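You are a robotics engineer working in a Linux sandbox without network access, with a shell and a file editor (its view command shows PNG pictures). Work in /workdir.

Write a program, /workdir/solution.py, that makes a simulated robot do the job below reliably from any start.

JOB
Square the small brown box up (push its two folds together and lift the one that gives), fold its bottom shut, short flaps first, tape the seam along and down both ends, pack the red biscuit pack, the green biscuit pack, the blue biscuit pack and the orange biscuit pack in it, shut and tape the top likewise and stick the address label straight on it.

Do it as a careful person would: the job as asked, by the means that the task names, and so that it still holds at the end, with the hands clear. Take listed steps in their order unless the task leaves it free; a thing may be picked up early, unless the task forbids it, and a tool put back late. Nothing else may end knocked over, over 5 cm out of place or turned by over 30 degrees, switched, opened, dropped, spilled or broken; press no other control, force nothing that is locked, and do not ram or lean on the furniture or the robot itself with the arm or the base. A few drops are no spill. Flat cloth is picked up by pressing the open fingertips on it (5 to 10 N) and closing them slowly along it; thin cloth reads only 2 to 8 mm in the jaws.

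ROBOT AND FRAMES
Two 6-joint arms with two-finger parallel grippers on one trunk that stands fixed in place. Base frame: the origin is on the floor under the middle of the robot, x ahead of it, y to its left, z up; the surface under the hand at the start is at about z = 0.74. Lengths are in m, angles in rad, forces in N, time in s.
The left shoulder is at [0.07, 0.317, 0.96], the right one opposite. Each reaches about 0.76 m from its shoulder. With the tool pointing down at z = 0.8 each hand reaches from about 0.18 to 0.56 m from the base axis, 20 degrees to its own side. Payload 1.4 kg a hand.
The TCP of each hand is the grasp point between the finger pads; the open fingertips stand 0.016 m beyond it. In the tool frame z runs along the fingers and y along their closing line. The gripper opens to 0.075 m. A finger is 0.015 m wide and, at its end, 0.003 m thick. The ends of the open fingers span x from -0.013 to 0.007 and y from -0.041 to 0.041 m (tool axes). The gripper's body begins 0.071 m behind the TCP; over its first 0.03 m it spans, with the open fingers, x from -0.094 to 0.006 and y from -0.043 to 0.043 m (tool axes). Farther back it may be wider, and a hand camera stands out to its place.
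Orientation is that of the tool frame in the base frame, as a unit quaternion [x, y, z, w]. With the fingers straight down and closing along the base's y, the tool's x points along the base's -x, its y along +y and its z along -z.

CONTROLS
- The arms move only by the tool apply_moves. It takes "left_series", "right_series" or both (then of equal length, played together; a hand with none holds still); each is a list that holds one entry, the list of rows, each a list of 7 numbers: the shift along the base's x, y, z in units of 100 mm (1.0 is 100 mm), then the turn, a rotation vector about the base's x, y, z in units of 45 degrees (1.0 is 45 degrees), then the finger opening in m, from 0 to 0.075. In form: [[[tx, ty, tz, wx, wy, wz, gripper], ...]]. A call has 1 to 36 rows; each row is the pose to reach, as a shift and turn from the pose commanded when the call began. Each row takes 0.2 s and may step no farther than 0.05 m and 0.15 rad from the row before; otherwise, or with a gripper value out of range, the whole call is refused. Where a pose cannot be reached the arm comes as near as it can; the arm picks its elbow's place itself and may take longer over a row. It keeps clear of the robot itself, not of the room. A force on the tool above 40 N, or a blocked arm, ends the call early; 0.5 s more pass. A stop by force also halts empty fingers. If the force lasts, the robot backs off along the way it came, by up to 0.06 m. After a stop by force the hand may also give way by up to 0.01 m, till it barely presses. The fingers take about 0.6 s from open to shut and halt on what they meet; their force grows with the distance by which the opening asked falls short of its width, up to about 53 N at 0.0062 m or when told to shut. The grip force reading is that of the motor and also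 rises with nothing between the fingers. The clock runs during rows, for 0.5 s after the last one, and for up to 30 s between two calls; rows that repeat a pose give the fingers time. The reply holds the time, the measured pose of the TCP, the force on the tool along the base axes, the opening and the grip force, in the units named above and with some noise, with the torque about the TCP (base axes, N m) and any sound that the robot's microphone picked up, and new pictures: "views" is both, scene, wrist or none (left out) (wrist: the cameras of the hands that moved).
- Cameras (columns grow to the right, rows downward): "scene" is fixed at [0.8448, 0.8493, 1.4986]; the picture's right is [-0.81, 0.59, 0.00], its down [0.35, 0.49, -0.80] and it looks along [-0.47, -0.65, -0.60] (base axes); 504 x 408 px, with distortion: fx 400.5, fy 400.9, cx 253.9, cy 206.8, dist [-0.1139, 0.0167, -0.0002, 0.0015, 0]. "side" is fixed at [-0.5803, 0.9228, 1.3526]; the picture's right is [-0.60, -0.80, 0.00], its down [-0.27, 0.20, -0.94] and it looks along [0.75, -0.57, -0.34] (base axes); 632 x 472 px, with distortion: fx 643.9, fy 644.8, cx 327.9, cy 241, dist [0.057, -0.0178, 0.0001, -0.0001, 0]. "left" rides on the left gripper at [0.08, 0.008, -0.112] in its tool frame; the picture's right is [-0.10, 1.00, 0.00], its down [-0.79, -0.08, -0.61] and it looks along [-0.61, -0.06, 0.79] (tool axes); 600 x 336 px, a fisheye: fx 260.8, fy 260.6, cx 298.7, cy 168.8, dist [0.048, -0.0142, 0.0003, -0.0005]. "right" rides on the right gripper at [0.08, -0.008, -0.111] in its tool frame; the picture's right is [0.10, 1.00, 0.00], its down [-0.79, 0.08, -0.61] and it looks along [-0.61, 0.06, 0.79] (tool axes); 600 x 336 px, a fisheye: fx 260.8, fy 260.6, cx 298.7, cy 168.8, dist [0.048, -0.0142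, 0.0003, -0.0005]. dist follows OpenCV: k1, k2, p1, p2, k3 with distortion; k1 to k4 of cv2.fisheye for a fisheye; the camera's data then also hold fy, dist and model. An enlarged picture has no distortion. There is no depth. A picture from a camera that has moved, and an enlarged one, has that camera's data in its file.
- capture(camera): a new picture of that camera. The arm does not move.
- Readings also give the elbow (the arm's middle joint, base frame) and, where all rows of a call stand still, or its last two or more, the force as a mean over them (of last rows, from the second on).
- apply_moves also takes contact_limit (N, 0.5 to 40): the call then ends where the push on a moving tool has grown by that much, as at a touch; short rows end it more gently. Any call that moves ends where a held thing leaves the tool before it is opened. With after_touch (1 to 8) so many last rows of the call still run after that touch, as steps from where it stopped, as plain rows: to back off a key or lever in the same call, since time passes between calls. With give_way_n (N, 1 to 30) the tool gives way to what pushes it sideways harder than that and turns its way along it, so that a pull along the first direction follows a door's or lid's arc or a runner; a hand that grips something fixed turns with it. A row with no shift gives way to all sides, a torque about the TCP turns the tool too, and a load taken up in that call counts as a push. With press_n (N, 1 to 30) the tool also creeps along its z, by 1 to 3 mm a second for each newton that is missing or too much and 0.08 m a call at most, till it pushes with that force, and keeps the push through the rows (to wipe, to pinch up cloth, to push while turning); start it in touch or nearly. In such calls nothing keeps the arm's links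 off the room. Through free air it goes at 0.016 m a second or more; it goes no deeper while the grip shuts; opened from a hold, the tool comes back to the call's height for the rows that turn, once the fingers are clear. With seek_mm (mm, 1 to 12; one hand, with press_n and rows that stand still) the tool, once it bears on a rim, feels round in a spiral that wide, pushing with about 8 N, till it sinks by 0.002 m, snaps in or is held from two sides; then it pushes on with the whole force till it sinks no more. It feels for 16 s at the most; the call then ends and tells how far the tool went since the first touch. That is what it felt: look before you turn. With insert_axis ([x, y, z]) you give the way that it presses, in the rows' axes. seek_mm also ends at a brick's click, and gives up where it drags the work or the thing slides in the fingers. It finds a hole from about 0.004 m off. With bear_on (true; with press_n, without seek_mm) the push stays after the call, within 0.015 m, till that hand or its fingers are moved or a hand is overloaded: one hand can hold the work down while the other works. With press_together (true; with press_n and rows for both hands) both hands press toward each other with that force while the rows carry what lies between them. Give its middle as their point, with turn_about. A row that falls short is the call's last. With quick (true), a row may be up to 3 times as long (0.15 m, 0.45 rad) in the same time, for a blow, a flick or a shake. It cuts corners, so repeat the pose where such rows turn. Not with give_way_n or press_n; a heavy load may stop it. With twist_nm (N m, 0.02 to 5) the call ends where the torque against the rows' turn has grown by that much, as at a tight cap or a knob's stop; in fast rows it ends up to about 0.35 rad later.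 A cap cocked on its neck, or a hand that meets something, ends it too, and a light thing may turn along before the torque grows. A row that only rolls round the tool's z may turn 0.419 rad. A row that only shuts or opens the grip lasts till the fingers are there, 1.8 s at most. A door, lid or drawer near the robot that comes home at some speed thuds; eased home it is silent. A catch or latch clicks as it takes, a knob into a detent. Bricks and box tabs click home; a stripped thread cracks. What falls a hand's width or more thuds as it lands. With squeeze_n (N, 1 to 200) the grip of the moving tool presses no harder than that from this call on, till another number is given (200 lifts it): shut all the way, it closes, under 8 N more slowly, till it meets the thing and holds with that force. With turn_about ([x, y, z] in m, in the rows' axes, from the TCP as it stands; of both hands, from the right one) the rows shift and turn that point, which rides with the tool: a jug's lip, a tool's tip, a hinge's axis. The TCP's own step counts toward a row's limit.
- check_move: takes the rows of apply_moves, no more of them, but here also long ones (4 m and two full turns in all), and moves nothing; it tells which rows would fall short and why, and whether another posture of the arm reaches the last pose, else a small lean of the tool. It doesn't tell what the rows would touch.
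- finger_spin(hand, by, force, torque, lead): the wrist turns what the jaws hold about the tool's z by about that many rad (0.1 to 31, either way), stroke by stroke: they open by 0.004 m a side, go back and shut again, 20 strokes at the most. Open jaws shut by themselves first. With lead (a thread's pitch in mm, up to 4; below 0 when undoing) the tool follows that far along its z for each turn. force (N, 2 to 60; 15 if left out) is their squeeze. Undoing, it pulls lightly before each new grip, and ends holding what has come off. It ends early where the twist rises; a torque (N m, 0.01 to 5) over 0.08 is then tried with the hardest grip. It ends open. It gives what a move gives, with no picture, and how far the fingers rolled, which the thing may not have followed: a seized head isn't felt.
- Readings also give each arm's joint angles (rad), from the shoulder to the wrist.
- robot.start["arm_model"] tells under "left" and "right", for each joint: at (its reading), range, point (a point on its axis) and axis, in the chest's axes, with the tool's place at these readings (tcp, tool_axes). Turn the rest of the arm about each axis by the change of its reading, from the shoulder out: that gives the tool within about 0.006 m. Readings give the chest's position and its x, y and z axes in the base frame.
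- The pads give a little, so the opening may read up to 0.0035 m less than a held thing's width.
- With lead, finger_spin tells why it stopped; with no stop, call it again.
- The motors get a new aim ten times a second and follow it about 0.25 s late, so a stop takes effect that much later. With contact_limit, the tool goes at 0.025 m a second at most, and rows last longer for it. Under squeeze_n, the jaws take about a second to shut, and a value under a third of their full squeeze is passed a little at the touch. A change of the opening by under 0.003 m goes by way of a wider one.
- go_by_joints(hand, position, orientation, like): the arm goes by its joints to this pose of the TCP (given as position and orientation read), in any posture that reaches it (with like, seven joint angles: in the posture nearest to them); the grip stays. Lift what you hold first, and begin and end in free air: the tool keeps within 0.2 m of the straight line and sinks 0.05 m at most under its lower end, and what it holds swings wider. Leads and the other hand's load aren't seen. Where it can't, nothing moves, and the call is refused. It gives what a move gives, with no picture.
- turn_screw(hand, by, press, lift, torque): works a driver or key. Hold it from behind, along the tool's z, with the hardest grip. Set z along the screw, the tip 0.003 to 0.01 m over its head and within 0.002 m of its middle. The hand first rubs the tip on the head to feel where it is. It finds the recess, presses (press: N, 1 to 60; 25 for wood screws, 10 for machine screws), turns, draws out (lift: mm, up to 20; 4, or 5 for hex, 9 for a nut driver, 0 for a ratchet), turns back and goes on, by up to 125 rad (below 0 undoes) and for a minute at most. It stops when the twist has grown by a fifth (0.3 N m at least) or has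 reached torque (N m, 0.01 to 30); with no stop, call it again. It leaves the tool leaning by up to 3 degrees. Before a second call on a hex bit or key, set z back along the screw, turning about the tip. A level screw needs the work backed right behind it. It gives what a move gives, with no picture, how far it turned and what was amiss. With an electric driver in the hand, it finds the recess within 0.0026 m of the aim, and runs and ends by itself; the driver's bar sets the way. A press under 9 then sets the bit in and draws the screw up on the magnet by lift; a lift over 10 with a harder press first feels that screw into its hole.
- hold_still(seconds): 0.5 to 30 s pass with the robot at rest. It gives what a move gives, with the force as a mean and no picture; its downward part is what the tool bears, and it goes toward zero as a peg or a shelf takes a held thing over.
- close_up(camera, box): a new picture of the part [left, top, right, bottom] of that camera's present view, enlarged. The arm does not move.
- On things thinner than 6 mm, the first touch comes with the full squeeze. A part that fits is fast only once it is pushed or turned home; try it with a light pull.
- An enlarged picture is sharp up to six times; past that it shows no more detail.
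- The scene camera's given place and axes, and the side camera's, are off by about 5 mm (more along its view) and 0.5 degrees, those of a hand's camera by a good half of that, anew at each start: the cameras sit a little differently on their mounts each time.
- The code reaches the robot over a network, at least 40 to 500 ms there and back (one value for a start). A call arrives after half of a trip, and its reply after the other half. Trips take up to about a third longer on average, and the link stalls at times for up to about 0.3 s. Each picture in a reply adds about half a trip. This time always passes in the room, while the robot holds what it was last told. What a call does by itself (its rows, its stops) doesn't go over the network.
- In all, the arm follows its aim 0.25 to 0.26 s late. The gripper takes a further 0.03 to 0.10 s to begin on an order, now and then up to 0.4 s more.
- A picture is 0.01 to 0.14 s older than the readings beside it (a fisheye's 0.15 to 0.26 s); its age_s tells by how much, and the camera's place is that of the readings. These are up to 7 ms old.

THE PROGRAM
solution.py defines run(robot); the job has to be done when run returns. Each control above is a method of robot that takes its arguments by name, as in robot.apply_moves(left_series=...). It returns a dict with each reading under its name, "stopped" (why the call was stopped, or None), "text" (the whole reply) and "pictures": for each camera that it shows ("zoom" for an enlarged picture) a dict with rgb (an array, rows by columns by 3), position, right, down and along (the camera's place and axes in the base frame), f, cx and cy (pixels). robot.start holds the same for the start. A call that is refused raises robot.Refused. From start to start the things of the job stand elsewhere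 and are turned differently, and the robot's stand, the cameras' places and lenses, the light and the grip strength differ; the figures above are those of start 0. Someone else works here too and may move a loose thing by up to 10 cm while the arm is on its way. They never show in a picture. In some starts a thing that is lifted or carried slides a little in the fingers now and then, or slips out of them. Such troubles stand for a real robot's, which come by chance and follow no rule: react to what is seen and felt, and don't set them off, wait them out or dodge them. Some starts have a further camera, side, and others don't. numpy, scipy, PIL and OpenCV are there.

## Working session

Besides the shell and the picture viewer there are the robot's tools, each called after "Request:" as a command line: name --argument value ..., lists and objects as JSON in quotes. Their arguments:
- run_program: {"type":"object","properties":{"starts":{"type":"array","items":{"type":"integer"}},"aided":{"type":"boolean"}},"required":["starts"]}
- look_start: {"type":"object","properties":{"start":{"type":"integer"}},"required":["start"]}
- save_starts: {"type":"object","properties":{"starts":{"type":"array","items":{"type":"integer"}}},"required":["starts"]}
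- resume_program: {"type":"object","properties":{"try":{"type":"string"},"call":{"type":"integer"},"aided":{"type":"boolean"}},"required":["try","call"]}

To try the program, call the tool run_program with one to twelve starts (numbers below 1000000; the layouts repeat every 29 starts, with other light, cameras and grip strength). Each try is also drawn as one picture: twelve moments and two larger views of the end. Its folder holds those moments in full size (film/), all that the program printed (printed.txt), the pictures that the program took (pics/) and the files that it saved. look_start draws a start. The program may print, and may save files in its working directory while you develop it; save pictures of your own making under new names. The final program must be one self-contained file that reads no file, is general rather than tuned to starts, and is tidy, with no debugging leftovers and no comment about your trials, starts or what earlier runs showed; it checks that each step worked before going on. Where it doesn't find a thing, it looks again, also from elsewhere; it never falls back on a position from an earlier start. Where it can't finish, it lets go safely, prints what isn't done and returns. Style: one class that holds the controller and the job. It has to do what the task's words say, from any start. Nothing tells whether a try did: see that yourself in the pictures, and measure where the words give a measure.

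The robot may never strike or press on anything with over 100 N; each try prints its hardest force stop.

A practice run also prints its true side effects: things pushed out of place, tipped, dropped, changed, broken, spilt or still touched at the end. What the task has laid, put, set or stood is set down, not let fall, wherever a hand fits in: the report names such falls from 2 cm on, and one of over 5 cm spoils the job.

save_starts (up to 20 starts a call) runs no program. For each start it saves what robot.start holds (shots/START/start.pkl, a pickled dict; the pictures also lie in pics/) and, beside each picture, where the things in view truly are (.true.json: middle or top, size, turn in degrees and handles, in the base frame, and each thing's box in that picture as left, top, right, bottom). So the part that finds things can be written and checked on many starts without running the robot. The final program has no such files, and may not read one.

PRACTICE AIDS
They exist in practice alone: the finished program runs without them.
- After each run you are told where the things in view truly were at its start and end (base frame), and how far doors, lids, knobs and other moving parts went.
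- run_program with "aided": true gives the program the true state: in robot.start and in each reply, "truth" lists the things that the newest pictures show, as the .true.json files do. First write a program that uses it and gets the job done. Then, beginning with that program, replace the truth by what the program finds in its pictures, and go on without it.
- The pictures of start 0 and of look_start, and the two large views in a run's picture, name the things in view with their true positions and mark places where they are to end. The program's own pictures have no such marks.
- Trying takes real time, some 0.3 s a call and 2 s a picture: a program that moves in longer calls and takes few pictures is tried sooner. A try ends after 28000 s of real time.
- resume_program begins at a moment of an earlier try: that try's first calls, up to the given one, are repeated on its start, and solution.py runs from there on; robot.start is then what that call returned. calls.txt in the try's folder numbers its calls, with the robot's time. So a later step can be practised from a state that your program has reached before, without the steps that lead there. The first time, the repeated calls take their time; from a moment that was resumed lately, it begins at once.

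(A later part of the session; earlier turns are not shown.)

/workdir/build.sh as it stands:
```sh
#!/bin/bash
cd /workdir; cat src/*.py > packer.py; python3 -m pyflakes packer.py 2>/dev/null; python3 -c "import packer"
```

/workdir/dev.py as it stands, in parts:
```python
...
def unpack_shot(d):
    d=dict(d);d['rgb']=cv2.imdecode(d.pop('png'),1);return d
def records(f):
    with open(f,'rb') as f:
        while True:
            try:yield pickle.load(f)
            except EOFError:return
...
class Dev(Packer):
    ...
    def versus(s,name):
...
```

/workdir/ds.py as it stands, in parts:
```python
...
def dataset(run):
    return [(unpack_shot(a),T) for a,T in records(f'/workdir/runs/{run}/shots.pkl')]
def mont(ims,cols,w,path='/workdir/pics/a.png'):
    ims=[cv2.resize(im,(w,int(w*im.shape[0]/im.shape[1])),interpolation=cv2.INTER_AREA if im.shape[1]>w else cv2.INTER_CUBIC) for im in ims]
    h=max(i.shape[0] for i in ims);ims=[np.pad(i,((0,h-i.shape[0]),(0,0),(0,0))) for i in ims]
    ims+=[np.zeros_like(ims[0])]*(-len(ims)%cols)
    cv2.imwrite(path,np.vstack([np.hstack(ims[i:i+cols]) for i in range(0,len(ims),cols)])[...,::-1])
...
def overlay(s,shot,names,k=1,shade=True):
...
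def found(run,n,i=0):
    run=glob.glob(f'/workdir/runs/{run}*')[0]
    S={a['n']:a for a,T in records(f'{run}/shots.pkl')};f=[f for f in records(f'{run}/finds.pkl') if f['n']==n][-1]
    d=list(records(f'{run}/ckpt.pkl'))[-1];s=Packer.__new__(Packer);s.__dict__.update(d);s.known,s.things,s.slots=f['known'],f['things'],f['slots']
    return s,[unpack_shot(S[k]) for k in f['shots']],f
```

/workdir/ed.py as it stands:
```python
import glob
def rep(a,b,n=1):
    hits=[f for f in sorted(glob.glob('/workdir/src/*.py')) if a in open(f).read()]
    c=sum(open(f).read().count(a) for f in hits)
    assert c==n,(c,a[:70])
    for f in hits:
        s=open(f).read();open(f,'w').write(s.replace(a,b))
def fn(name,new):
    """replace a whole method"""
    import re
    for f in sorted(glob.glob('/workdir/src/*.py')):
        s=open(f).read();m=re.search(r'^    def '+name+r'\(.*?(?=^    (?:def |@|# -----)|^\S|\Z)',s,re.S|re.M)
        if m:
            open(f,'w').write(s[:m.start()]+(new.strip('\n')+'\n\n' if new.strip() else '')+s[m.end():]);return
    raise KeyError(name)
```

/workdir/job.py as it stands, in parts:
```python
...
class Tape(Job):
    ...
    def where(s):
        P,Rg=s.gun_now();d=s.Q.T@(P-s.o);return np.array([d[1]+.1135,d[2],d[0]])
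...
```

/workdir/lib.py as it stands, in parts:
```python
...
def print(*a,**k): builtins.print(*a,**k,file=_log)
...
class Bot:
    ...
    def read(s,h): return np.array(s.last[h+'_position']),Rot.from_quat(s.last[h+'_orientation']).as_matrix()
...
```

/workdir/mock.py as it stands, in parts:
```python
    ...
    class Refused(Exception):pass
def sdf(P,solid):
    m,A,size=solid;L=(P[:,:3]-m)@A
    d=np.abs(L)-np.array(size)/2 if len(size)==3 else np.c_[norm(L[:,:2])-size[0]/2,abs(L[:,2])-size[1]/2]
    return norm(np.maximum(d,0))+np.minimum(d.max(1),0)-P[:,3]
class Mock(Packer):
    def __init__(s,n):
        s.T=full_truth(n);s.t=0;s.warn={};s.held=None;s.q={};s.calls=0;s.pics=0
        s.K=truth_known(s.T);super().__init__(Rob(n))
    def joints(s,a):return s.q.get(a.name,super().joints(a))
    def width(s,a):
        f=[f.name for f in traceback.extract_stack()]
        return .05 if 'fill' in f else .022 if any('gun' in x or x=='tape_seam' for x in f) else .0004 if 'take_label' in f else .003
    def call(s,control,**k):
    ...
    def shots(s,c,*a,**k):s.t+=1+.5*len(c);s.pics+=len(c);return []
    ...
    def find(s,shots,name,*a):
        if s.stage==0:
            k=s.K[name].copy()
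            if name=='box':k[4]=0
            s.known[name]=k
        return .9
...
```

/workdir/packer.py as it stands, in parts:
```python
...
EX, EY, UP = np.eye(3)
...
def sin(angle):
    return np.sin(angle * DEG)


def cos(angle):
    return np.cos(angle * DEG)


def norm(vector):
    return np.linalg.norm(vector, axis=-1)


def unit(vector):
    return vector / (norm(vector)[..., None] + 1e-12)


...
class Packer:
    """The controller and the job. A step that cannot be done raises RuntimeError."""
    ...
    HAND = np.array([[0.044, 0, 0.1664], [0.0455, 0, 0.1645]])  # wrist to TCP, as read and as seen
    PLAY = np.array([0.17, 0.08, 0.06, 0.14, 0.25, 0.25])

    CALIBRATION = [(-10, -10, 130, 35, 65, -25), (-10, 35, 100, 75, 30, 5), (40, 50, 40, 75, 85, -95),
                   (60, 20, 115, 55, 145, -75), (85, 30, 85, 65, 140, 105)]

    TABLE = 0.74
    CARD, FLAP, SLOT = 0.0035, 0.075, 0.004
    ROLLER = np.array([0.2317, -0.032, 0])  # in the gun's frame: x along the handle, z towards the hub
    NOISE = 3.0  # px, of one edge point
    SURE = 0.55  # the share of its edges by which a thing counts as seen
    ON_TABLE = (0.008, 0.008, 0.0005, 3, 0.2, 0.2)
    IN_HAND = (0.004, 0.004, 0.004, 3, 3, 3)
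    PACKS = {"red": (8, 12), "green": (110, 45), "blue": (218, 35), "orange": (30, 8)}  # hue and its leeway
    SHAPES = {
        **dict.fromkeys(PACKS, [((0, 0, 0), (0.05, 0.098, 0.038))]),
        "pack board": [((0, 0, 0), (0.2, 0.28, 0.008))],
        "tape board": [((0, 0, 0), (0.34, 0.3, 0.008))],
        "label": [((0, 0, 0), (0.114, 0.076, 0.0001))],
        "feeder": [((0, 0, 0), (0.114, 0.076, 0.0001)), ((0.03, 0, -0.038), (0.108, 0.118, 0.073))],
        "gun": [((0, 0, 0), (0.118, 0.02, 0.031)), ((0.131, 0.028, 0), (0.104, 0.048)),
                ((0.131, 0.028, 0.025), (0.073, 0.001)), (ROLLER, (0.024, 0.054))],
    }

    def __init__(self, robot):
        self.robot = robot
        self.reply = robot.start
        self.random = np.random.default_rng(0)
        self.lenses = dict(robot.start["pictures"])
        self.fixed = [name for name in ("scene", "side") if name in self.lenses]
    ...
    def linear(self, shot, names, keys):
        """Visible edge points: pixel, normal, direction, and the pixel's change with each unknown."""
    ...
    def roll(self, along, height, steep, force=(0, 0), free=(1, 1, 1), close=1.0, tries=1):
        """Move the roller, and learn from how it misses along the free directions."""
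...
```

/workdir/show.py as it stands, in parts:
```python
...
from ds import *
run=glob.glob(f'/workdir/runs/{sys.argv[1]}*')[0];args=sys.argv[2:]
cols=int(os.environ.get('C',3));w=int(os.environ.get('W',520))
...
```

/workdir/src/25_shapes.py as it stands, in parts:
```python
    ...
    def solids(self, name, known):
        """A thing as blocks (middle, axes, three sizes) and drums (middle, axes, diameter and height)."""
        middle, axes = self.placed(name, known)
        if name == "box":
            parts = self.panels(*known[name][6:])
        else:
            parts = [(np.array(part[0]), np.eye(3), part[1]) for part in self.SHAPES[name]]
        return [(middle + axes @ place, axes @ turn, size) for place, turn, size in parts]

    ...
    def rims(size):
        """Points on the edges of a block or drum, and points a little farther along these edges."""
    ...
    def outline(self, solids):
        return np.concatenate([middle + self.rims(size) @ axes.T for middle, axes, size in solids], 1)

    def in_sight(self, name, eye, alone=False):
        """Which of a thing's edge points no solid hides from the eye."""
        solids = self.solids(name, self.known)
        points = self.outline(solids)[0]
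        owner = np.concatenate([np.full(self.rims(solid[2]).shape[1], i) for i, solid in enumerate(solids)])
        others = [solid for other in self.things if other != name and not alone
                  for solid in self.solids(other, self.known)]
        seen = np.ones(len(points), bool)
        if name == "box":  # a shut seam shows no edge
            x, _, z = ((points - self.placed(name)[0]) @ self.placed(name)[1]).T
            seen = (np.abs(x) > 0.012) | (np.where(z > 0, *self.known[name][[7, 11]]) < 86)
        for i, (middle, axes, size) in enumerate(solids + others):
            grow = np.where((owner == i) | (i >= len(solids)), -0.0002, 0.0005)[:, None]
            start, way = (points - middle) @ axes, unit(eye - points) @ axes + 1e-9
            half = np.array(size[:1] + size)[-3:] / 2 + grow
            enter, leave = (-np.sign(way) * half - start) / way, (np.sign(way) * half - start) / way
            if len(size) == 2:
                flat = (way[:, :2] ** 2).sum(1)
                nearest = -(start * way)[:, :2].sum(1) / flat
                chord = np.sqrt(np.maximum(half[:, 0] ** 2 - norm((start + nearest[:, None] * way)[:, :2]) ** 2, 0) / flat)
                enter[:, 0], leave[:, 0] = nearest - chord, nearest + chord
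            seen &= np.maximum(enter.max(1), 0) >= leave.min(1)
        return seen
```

View /workdir/pics/a.png

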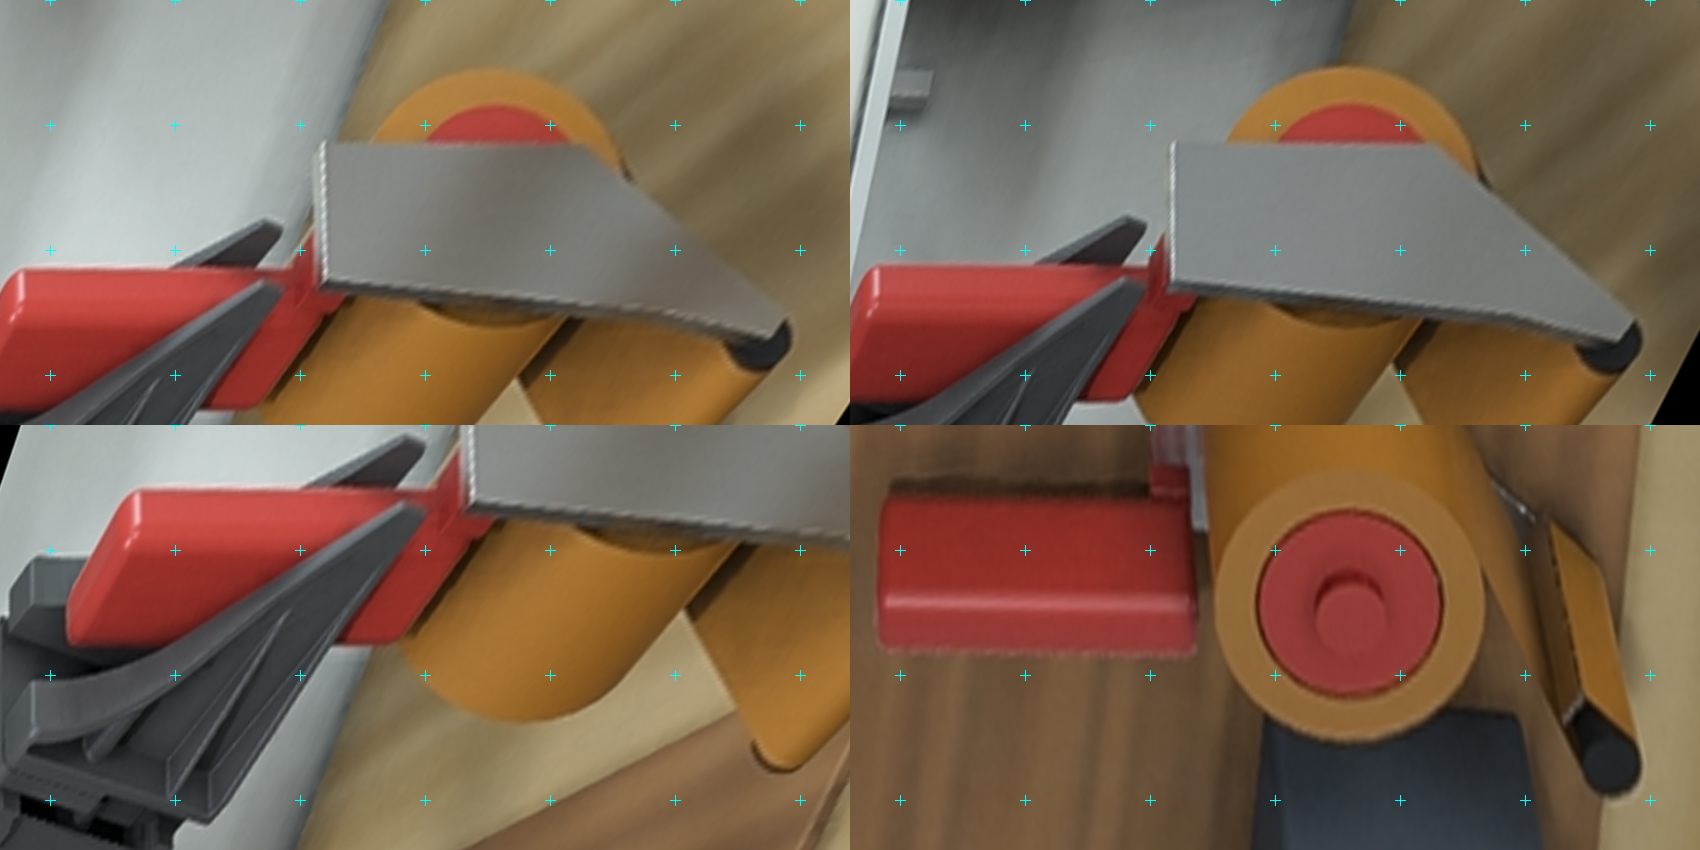

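```bash
cd /workdir && python3 - <<'EOF'
from ed import *
fn('rims','''
    def prism(size):
        """A solid's edge points with points a little farther along, and its faces' normals and distances."""
        *plan, height = size
        if len(plan) == 1:
            angles = np.linspace(0, 360, int(plan[0] * 500), endpoint=False)
            plan = np.c_[cos(angles), sin(angles)] * plan / 2
        elif len(plan) == 2:
            plan = np.array([(-1, -1), (1, -1), (1, 1), (-1, 1)]) * plan / 2
        corners, half = np.pad(plan, ((0, 0), (0, 1))), height / 2 * UP
        sides = np.roll(corners, -1, 0) - corners
        lines = [(corner + end, side) for corner, side in zip(corners, sides) for end in (-half, half)]
        lines += [(corner - half, 2 * half) for corner in corners if len(corners) < 8]
        points = [[start + (i + 0.5 + ahead) / count * line for ahead in (0, 0.01)]
                  for start, line in lines for count in [round(norm(line) / 0.008)] for i in range(count)]
        normals = unit(np.cross(sides, UP))
        return (np.array(points).swapaxes(0, 1), np.vstack([normals, UP, -UP]),
                np.r_[(normals * corners).sum(1), height / 2, height / 2])
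''')
rep("middle + self.rims(size) @ axes.T","middle + self.prism(size)[0] @ axes.T")
rep("self.rims(solid[2]).shape[1]","self.prism(solid[2])[0].shape[1]")
s=open('src/25_shapes.py').read();a=s.index("            start, way = (points - middle) @ axes");b=s.index("        return seen")
s=s[:a]+'''            _, normals, distances = self.prism(size)
            rates = unit(eye - points) @ axes @ normals.T + 1e-9
            meets = (distances + grow - (points - middle) @ axes @ normals.T) / rates
            seen &= np.where(rates < 0, meets, 0).max(1, initial=0) >= np.where(rates > 0, meets, np.inf).min(1)
'''+s[b:];open('src/25_shapes.py','w').write(s)
rep('"""A thing as blocks (middle, axes, three sizes) and drums (middle, axes, diameter and height)."""','"""A thing as prisms (middle, axes, size). A size is a diameter, two sides or corners, then a height."""')
rep("np.array([0.2317, -0.032, 0])","np.array([0.2345, -0.0345, 0])")
rep("((0.131, 0.028, 0.025), (0.073, 0.001)), (ROLLER, (0.024, 0.054))],","((0.131, 0.028, 0), (0.073, 0.05)), (ROLLER, (0.024, 0.052)),\n                ((0, 0, -0.028), ((0.06, 0.043), (0.06, -0.011), (0.238, -0.032), (0.241, -0.025), (0.163, 0.043), 0.002))],")
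s=open('mock.py').read();a=s.index('def sdf');b=s.index('class Mock')
s=s[:a]+'''def sdf(P,solid):
    m,A,size=solid;_,Nn,D=Packer.prism(size);return ((P[:,:3]-m)@A@Nn.T-D).max(1)-P[:,3]
'''+s[b:];open('mock.py','w').write(s)
EOF
./build.sh; cat > refit.py <<'EOF'
"""refit.py run name : redo the finds of a run with the present code"""
import sys
from ds import *
run=glob.glob(f'/workdir/runs/{sys.argv[1]}*')[0];os.makedirs('/tmp/rf',exist_ok=True);os.chdir('/tmp/rf')
S={a['n']:(a,T) for a,T in records(f'{run}/shots.pkl')};d=list(records(f'{run}/ckpt.pkl'))[-1];ims=[]
for f in records(f'{run}/finds.pkl'):
    if f['name'] not in sys.argv[2:] and str(f['n']) not in sys.argv[2:]:continue
    s=Dev.__new__(Dev);s.__dict__.update(d);s.known,s.doubt,s.things=f['before'];s.slots=f['slots'];s.fresh=S[f['shots'][-1]][1]
    sh=[unpack_shot(S[k][0]) for k in f['shots']];s.best=0;r=Packer.find(s,sh,f['name'],*f['a'])
    print(f['n'],f['name'],f'{f["r"]:.2f} -> {r:.2f} ({s.best:.2f})',s.versus(f['name'])[:150])
    if str(f['n']) in sys.argv[2:]:ims+=[overlay(s,x,[f['name']],2) for x in sh]
if ims:mont(ims,int(os.environ.get('C',3)),int(os.environ.get('W',560)))
EOF
python3 refit.py 057 gun; python3 refit.py 059 gun red 448 443
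```

```text
4 gun 0.71 -> 0.67 (0.67) at [360 -303 777] ypr [6 -0 -0] | err [-1.7 -5.4 0.0] c [96.2 21.1 -0.0]
99 gun 0.75 -> 0.71 (0.72) at [361 -302 777] ypr [4 -0 -0] | err [-0.7 -4.0 0.4] c [94.4 22.9 -0.6]
105 gun 0.71 -> 0.65 (0.65) at [361 -430 813] ypr [0 -1 0] | err [-1.2 -8.9 1.1] c [101.4 20.2 -2.8]
112 gun 0.80 -> 0.80 (0.80) at [363 -426 777] ypr [74 -0 0] | err [-0.2 -5.1 0.1] c [98.6 19.4 -0.3]
165 gun 0.74 -> 0.69 (0.69) at [363 -426 777] ypr [74 -0 -0] | err [-0.2 -5.3 -0.1] c [98.9 19.0 0.0]
171 gun 0.64 -> 0.63 (0.63) at [365 -428 879] ypr [2 1 -2] | err [5.9 -7.3 3.3] c [99.3 21.3 0.3]
176 gun 0.64 -> 0.74 (0.74) at [479 -208 1131] ypr [0 1 -1] | err [-1.1 2.6 3.4] c [97.0 17.7 1.1]
181 gun 0.56 -> 0.72 (0.72) at [614 -81 1153] ypr [1 3 2] | err [-0.3 1.7 3.2] c [97.3 18.5 2.4]
227 gun 0.71 -> 0.65 (0.65) at [362 -427 878] ypr [1 0 1] | err [6.4 -5.5 -1.0] c [97.3 21.2 -0.9]
234 gun 0.70 -> 0.59 (0.61) at [354 -428 777] ypr [70 -0 0] | err [-0.9 -6.9 0.1] c [100.1 20.0 -0.1]
297 red 0.80 -> 0.80 (0.80) at [390 400 767] ypr [16 -0 -0] | err [1.5 0.9 -0.0] yaw 0.3 tilt 0
307 red 0.70 -> 0.70 (0.70) at [397 73 966] ypr [-1 -0 0] | err [2.3 1.9 -0.4] yaw 0.6 tilt 8
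315 red 0.78 -> 0.80 (0.80) at [437 84 767] ypr [-1 -0 -0] | err [0.7 2.4 0.6] yaw 1.7 tilt 0
432 gun 0.73 -> 0.64 (0.64) at [355 -427 777] ypr [71 0 -0] | err [0.3 -5.8 0.0] c [98.7 20.1 0.0]
438 gun 0.70 -> 0.58 (0.58) at [361 -426 881] ypr [2 1 0] | err [6.4 -4.0 3.2] c [95.9 21.8 -3.5]
443 gun 0.68 -> 0.71 (0.71) at [481 -210 1131] ypr [1 0 1] | err [-0.2 0.4 3.7] c [97.4 17.1 0.3]
448 gun 0.56 -> 0.65 (0.65) at [586 -104 1084] ypr [1 -1 -0] | err [-0.8 1.6 2.6] c [97.0 17.5 1.0]
491 gun 0.67 -> 0.67 (0.67) at [363 -429 878] ypr [-0 0 0] | err [3.1 -4.8 1.1] c [98.0 20.7 -2.7]
498 gun 0.72 -> 0.61 (0.62) at [358 -428 777] ypr [72 -0 0] | err [0.3 -5.7 0.0] c [99.5 19.5 -0.1]
```

View /workdir/pics/a.png

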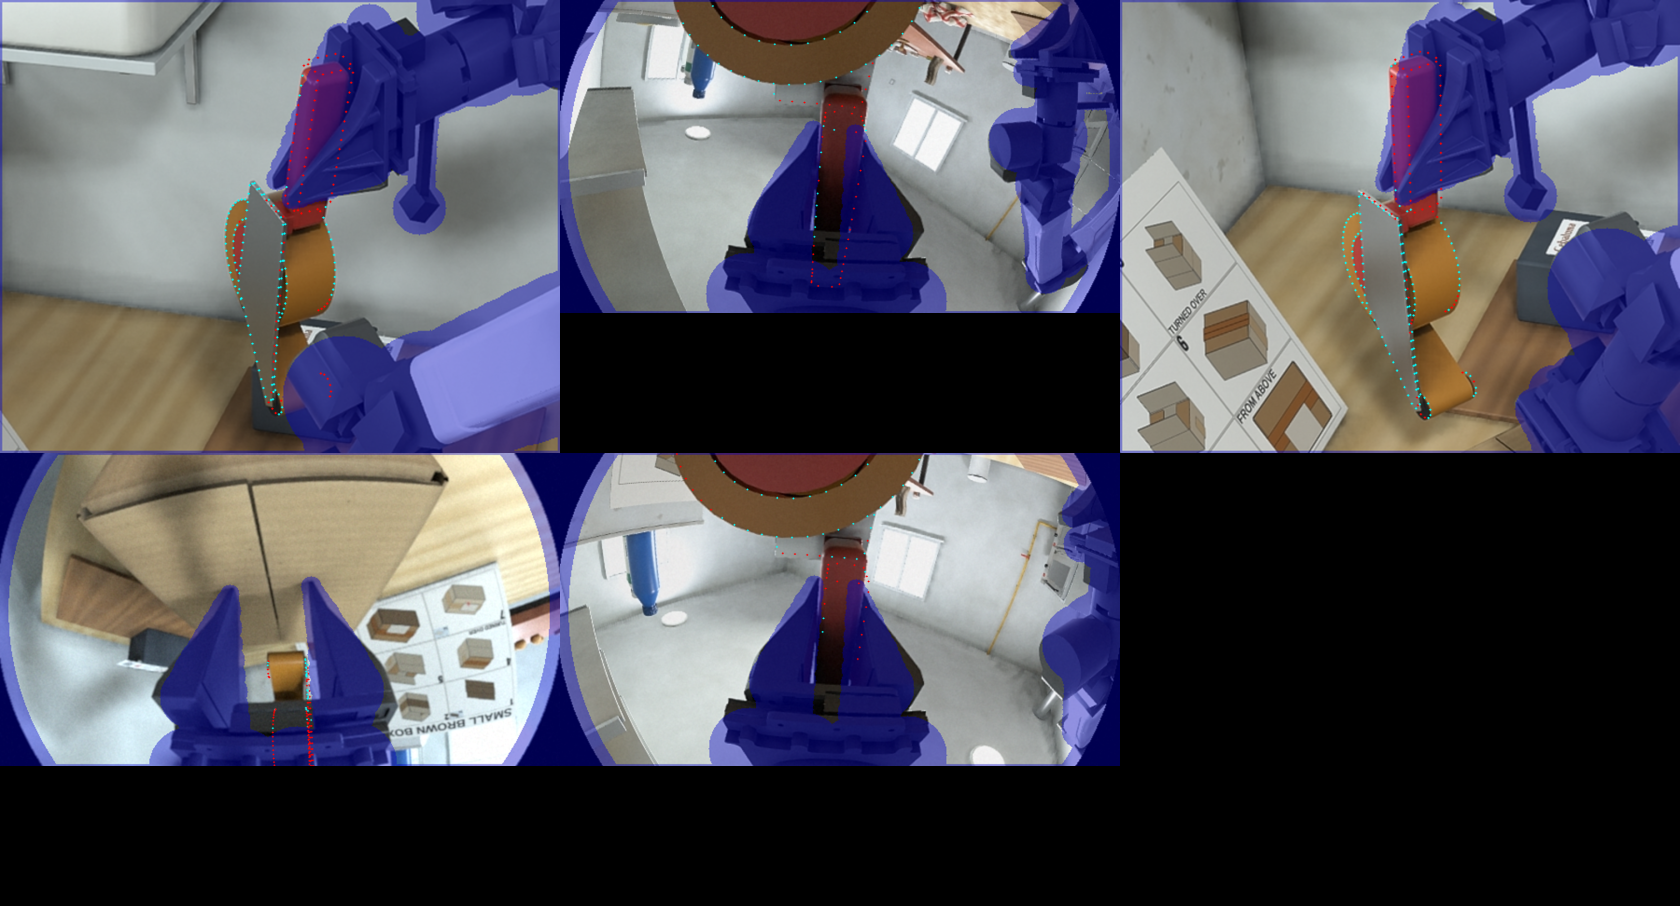

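```bash
cd /workdir && python3 - <<'EOF'
from ds import *
ims=[]
for run,n,i,box in(('057',4,0,None),('057',99,1,None),('057',112,1,None),('057',234,0,None),('057',234,1,None),('059',438,1,None)):
    s,sh,f=found(run,n);s.known,s.doubt,s.things=f['before'];s.find(sh,'gun',*f['a']);sh=sh[i]
    im=overlay(s,sh,['gun'],3);v=s.linear(sh,['gun'],['gun']).pixel*3
    c=(v.min(0)+v.max(0))/2;h=max((v.max(0)-v.min(0))/[1.3,1])/2+30
    ims.append(cv2.getRectSubPix(im,(int(2.6*h),int(2*h)),tuple(c.tolist())))
mont(ims,3,580)
EOF
```

```text
(no output)
```

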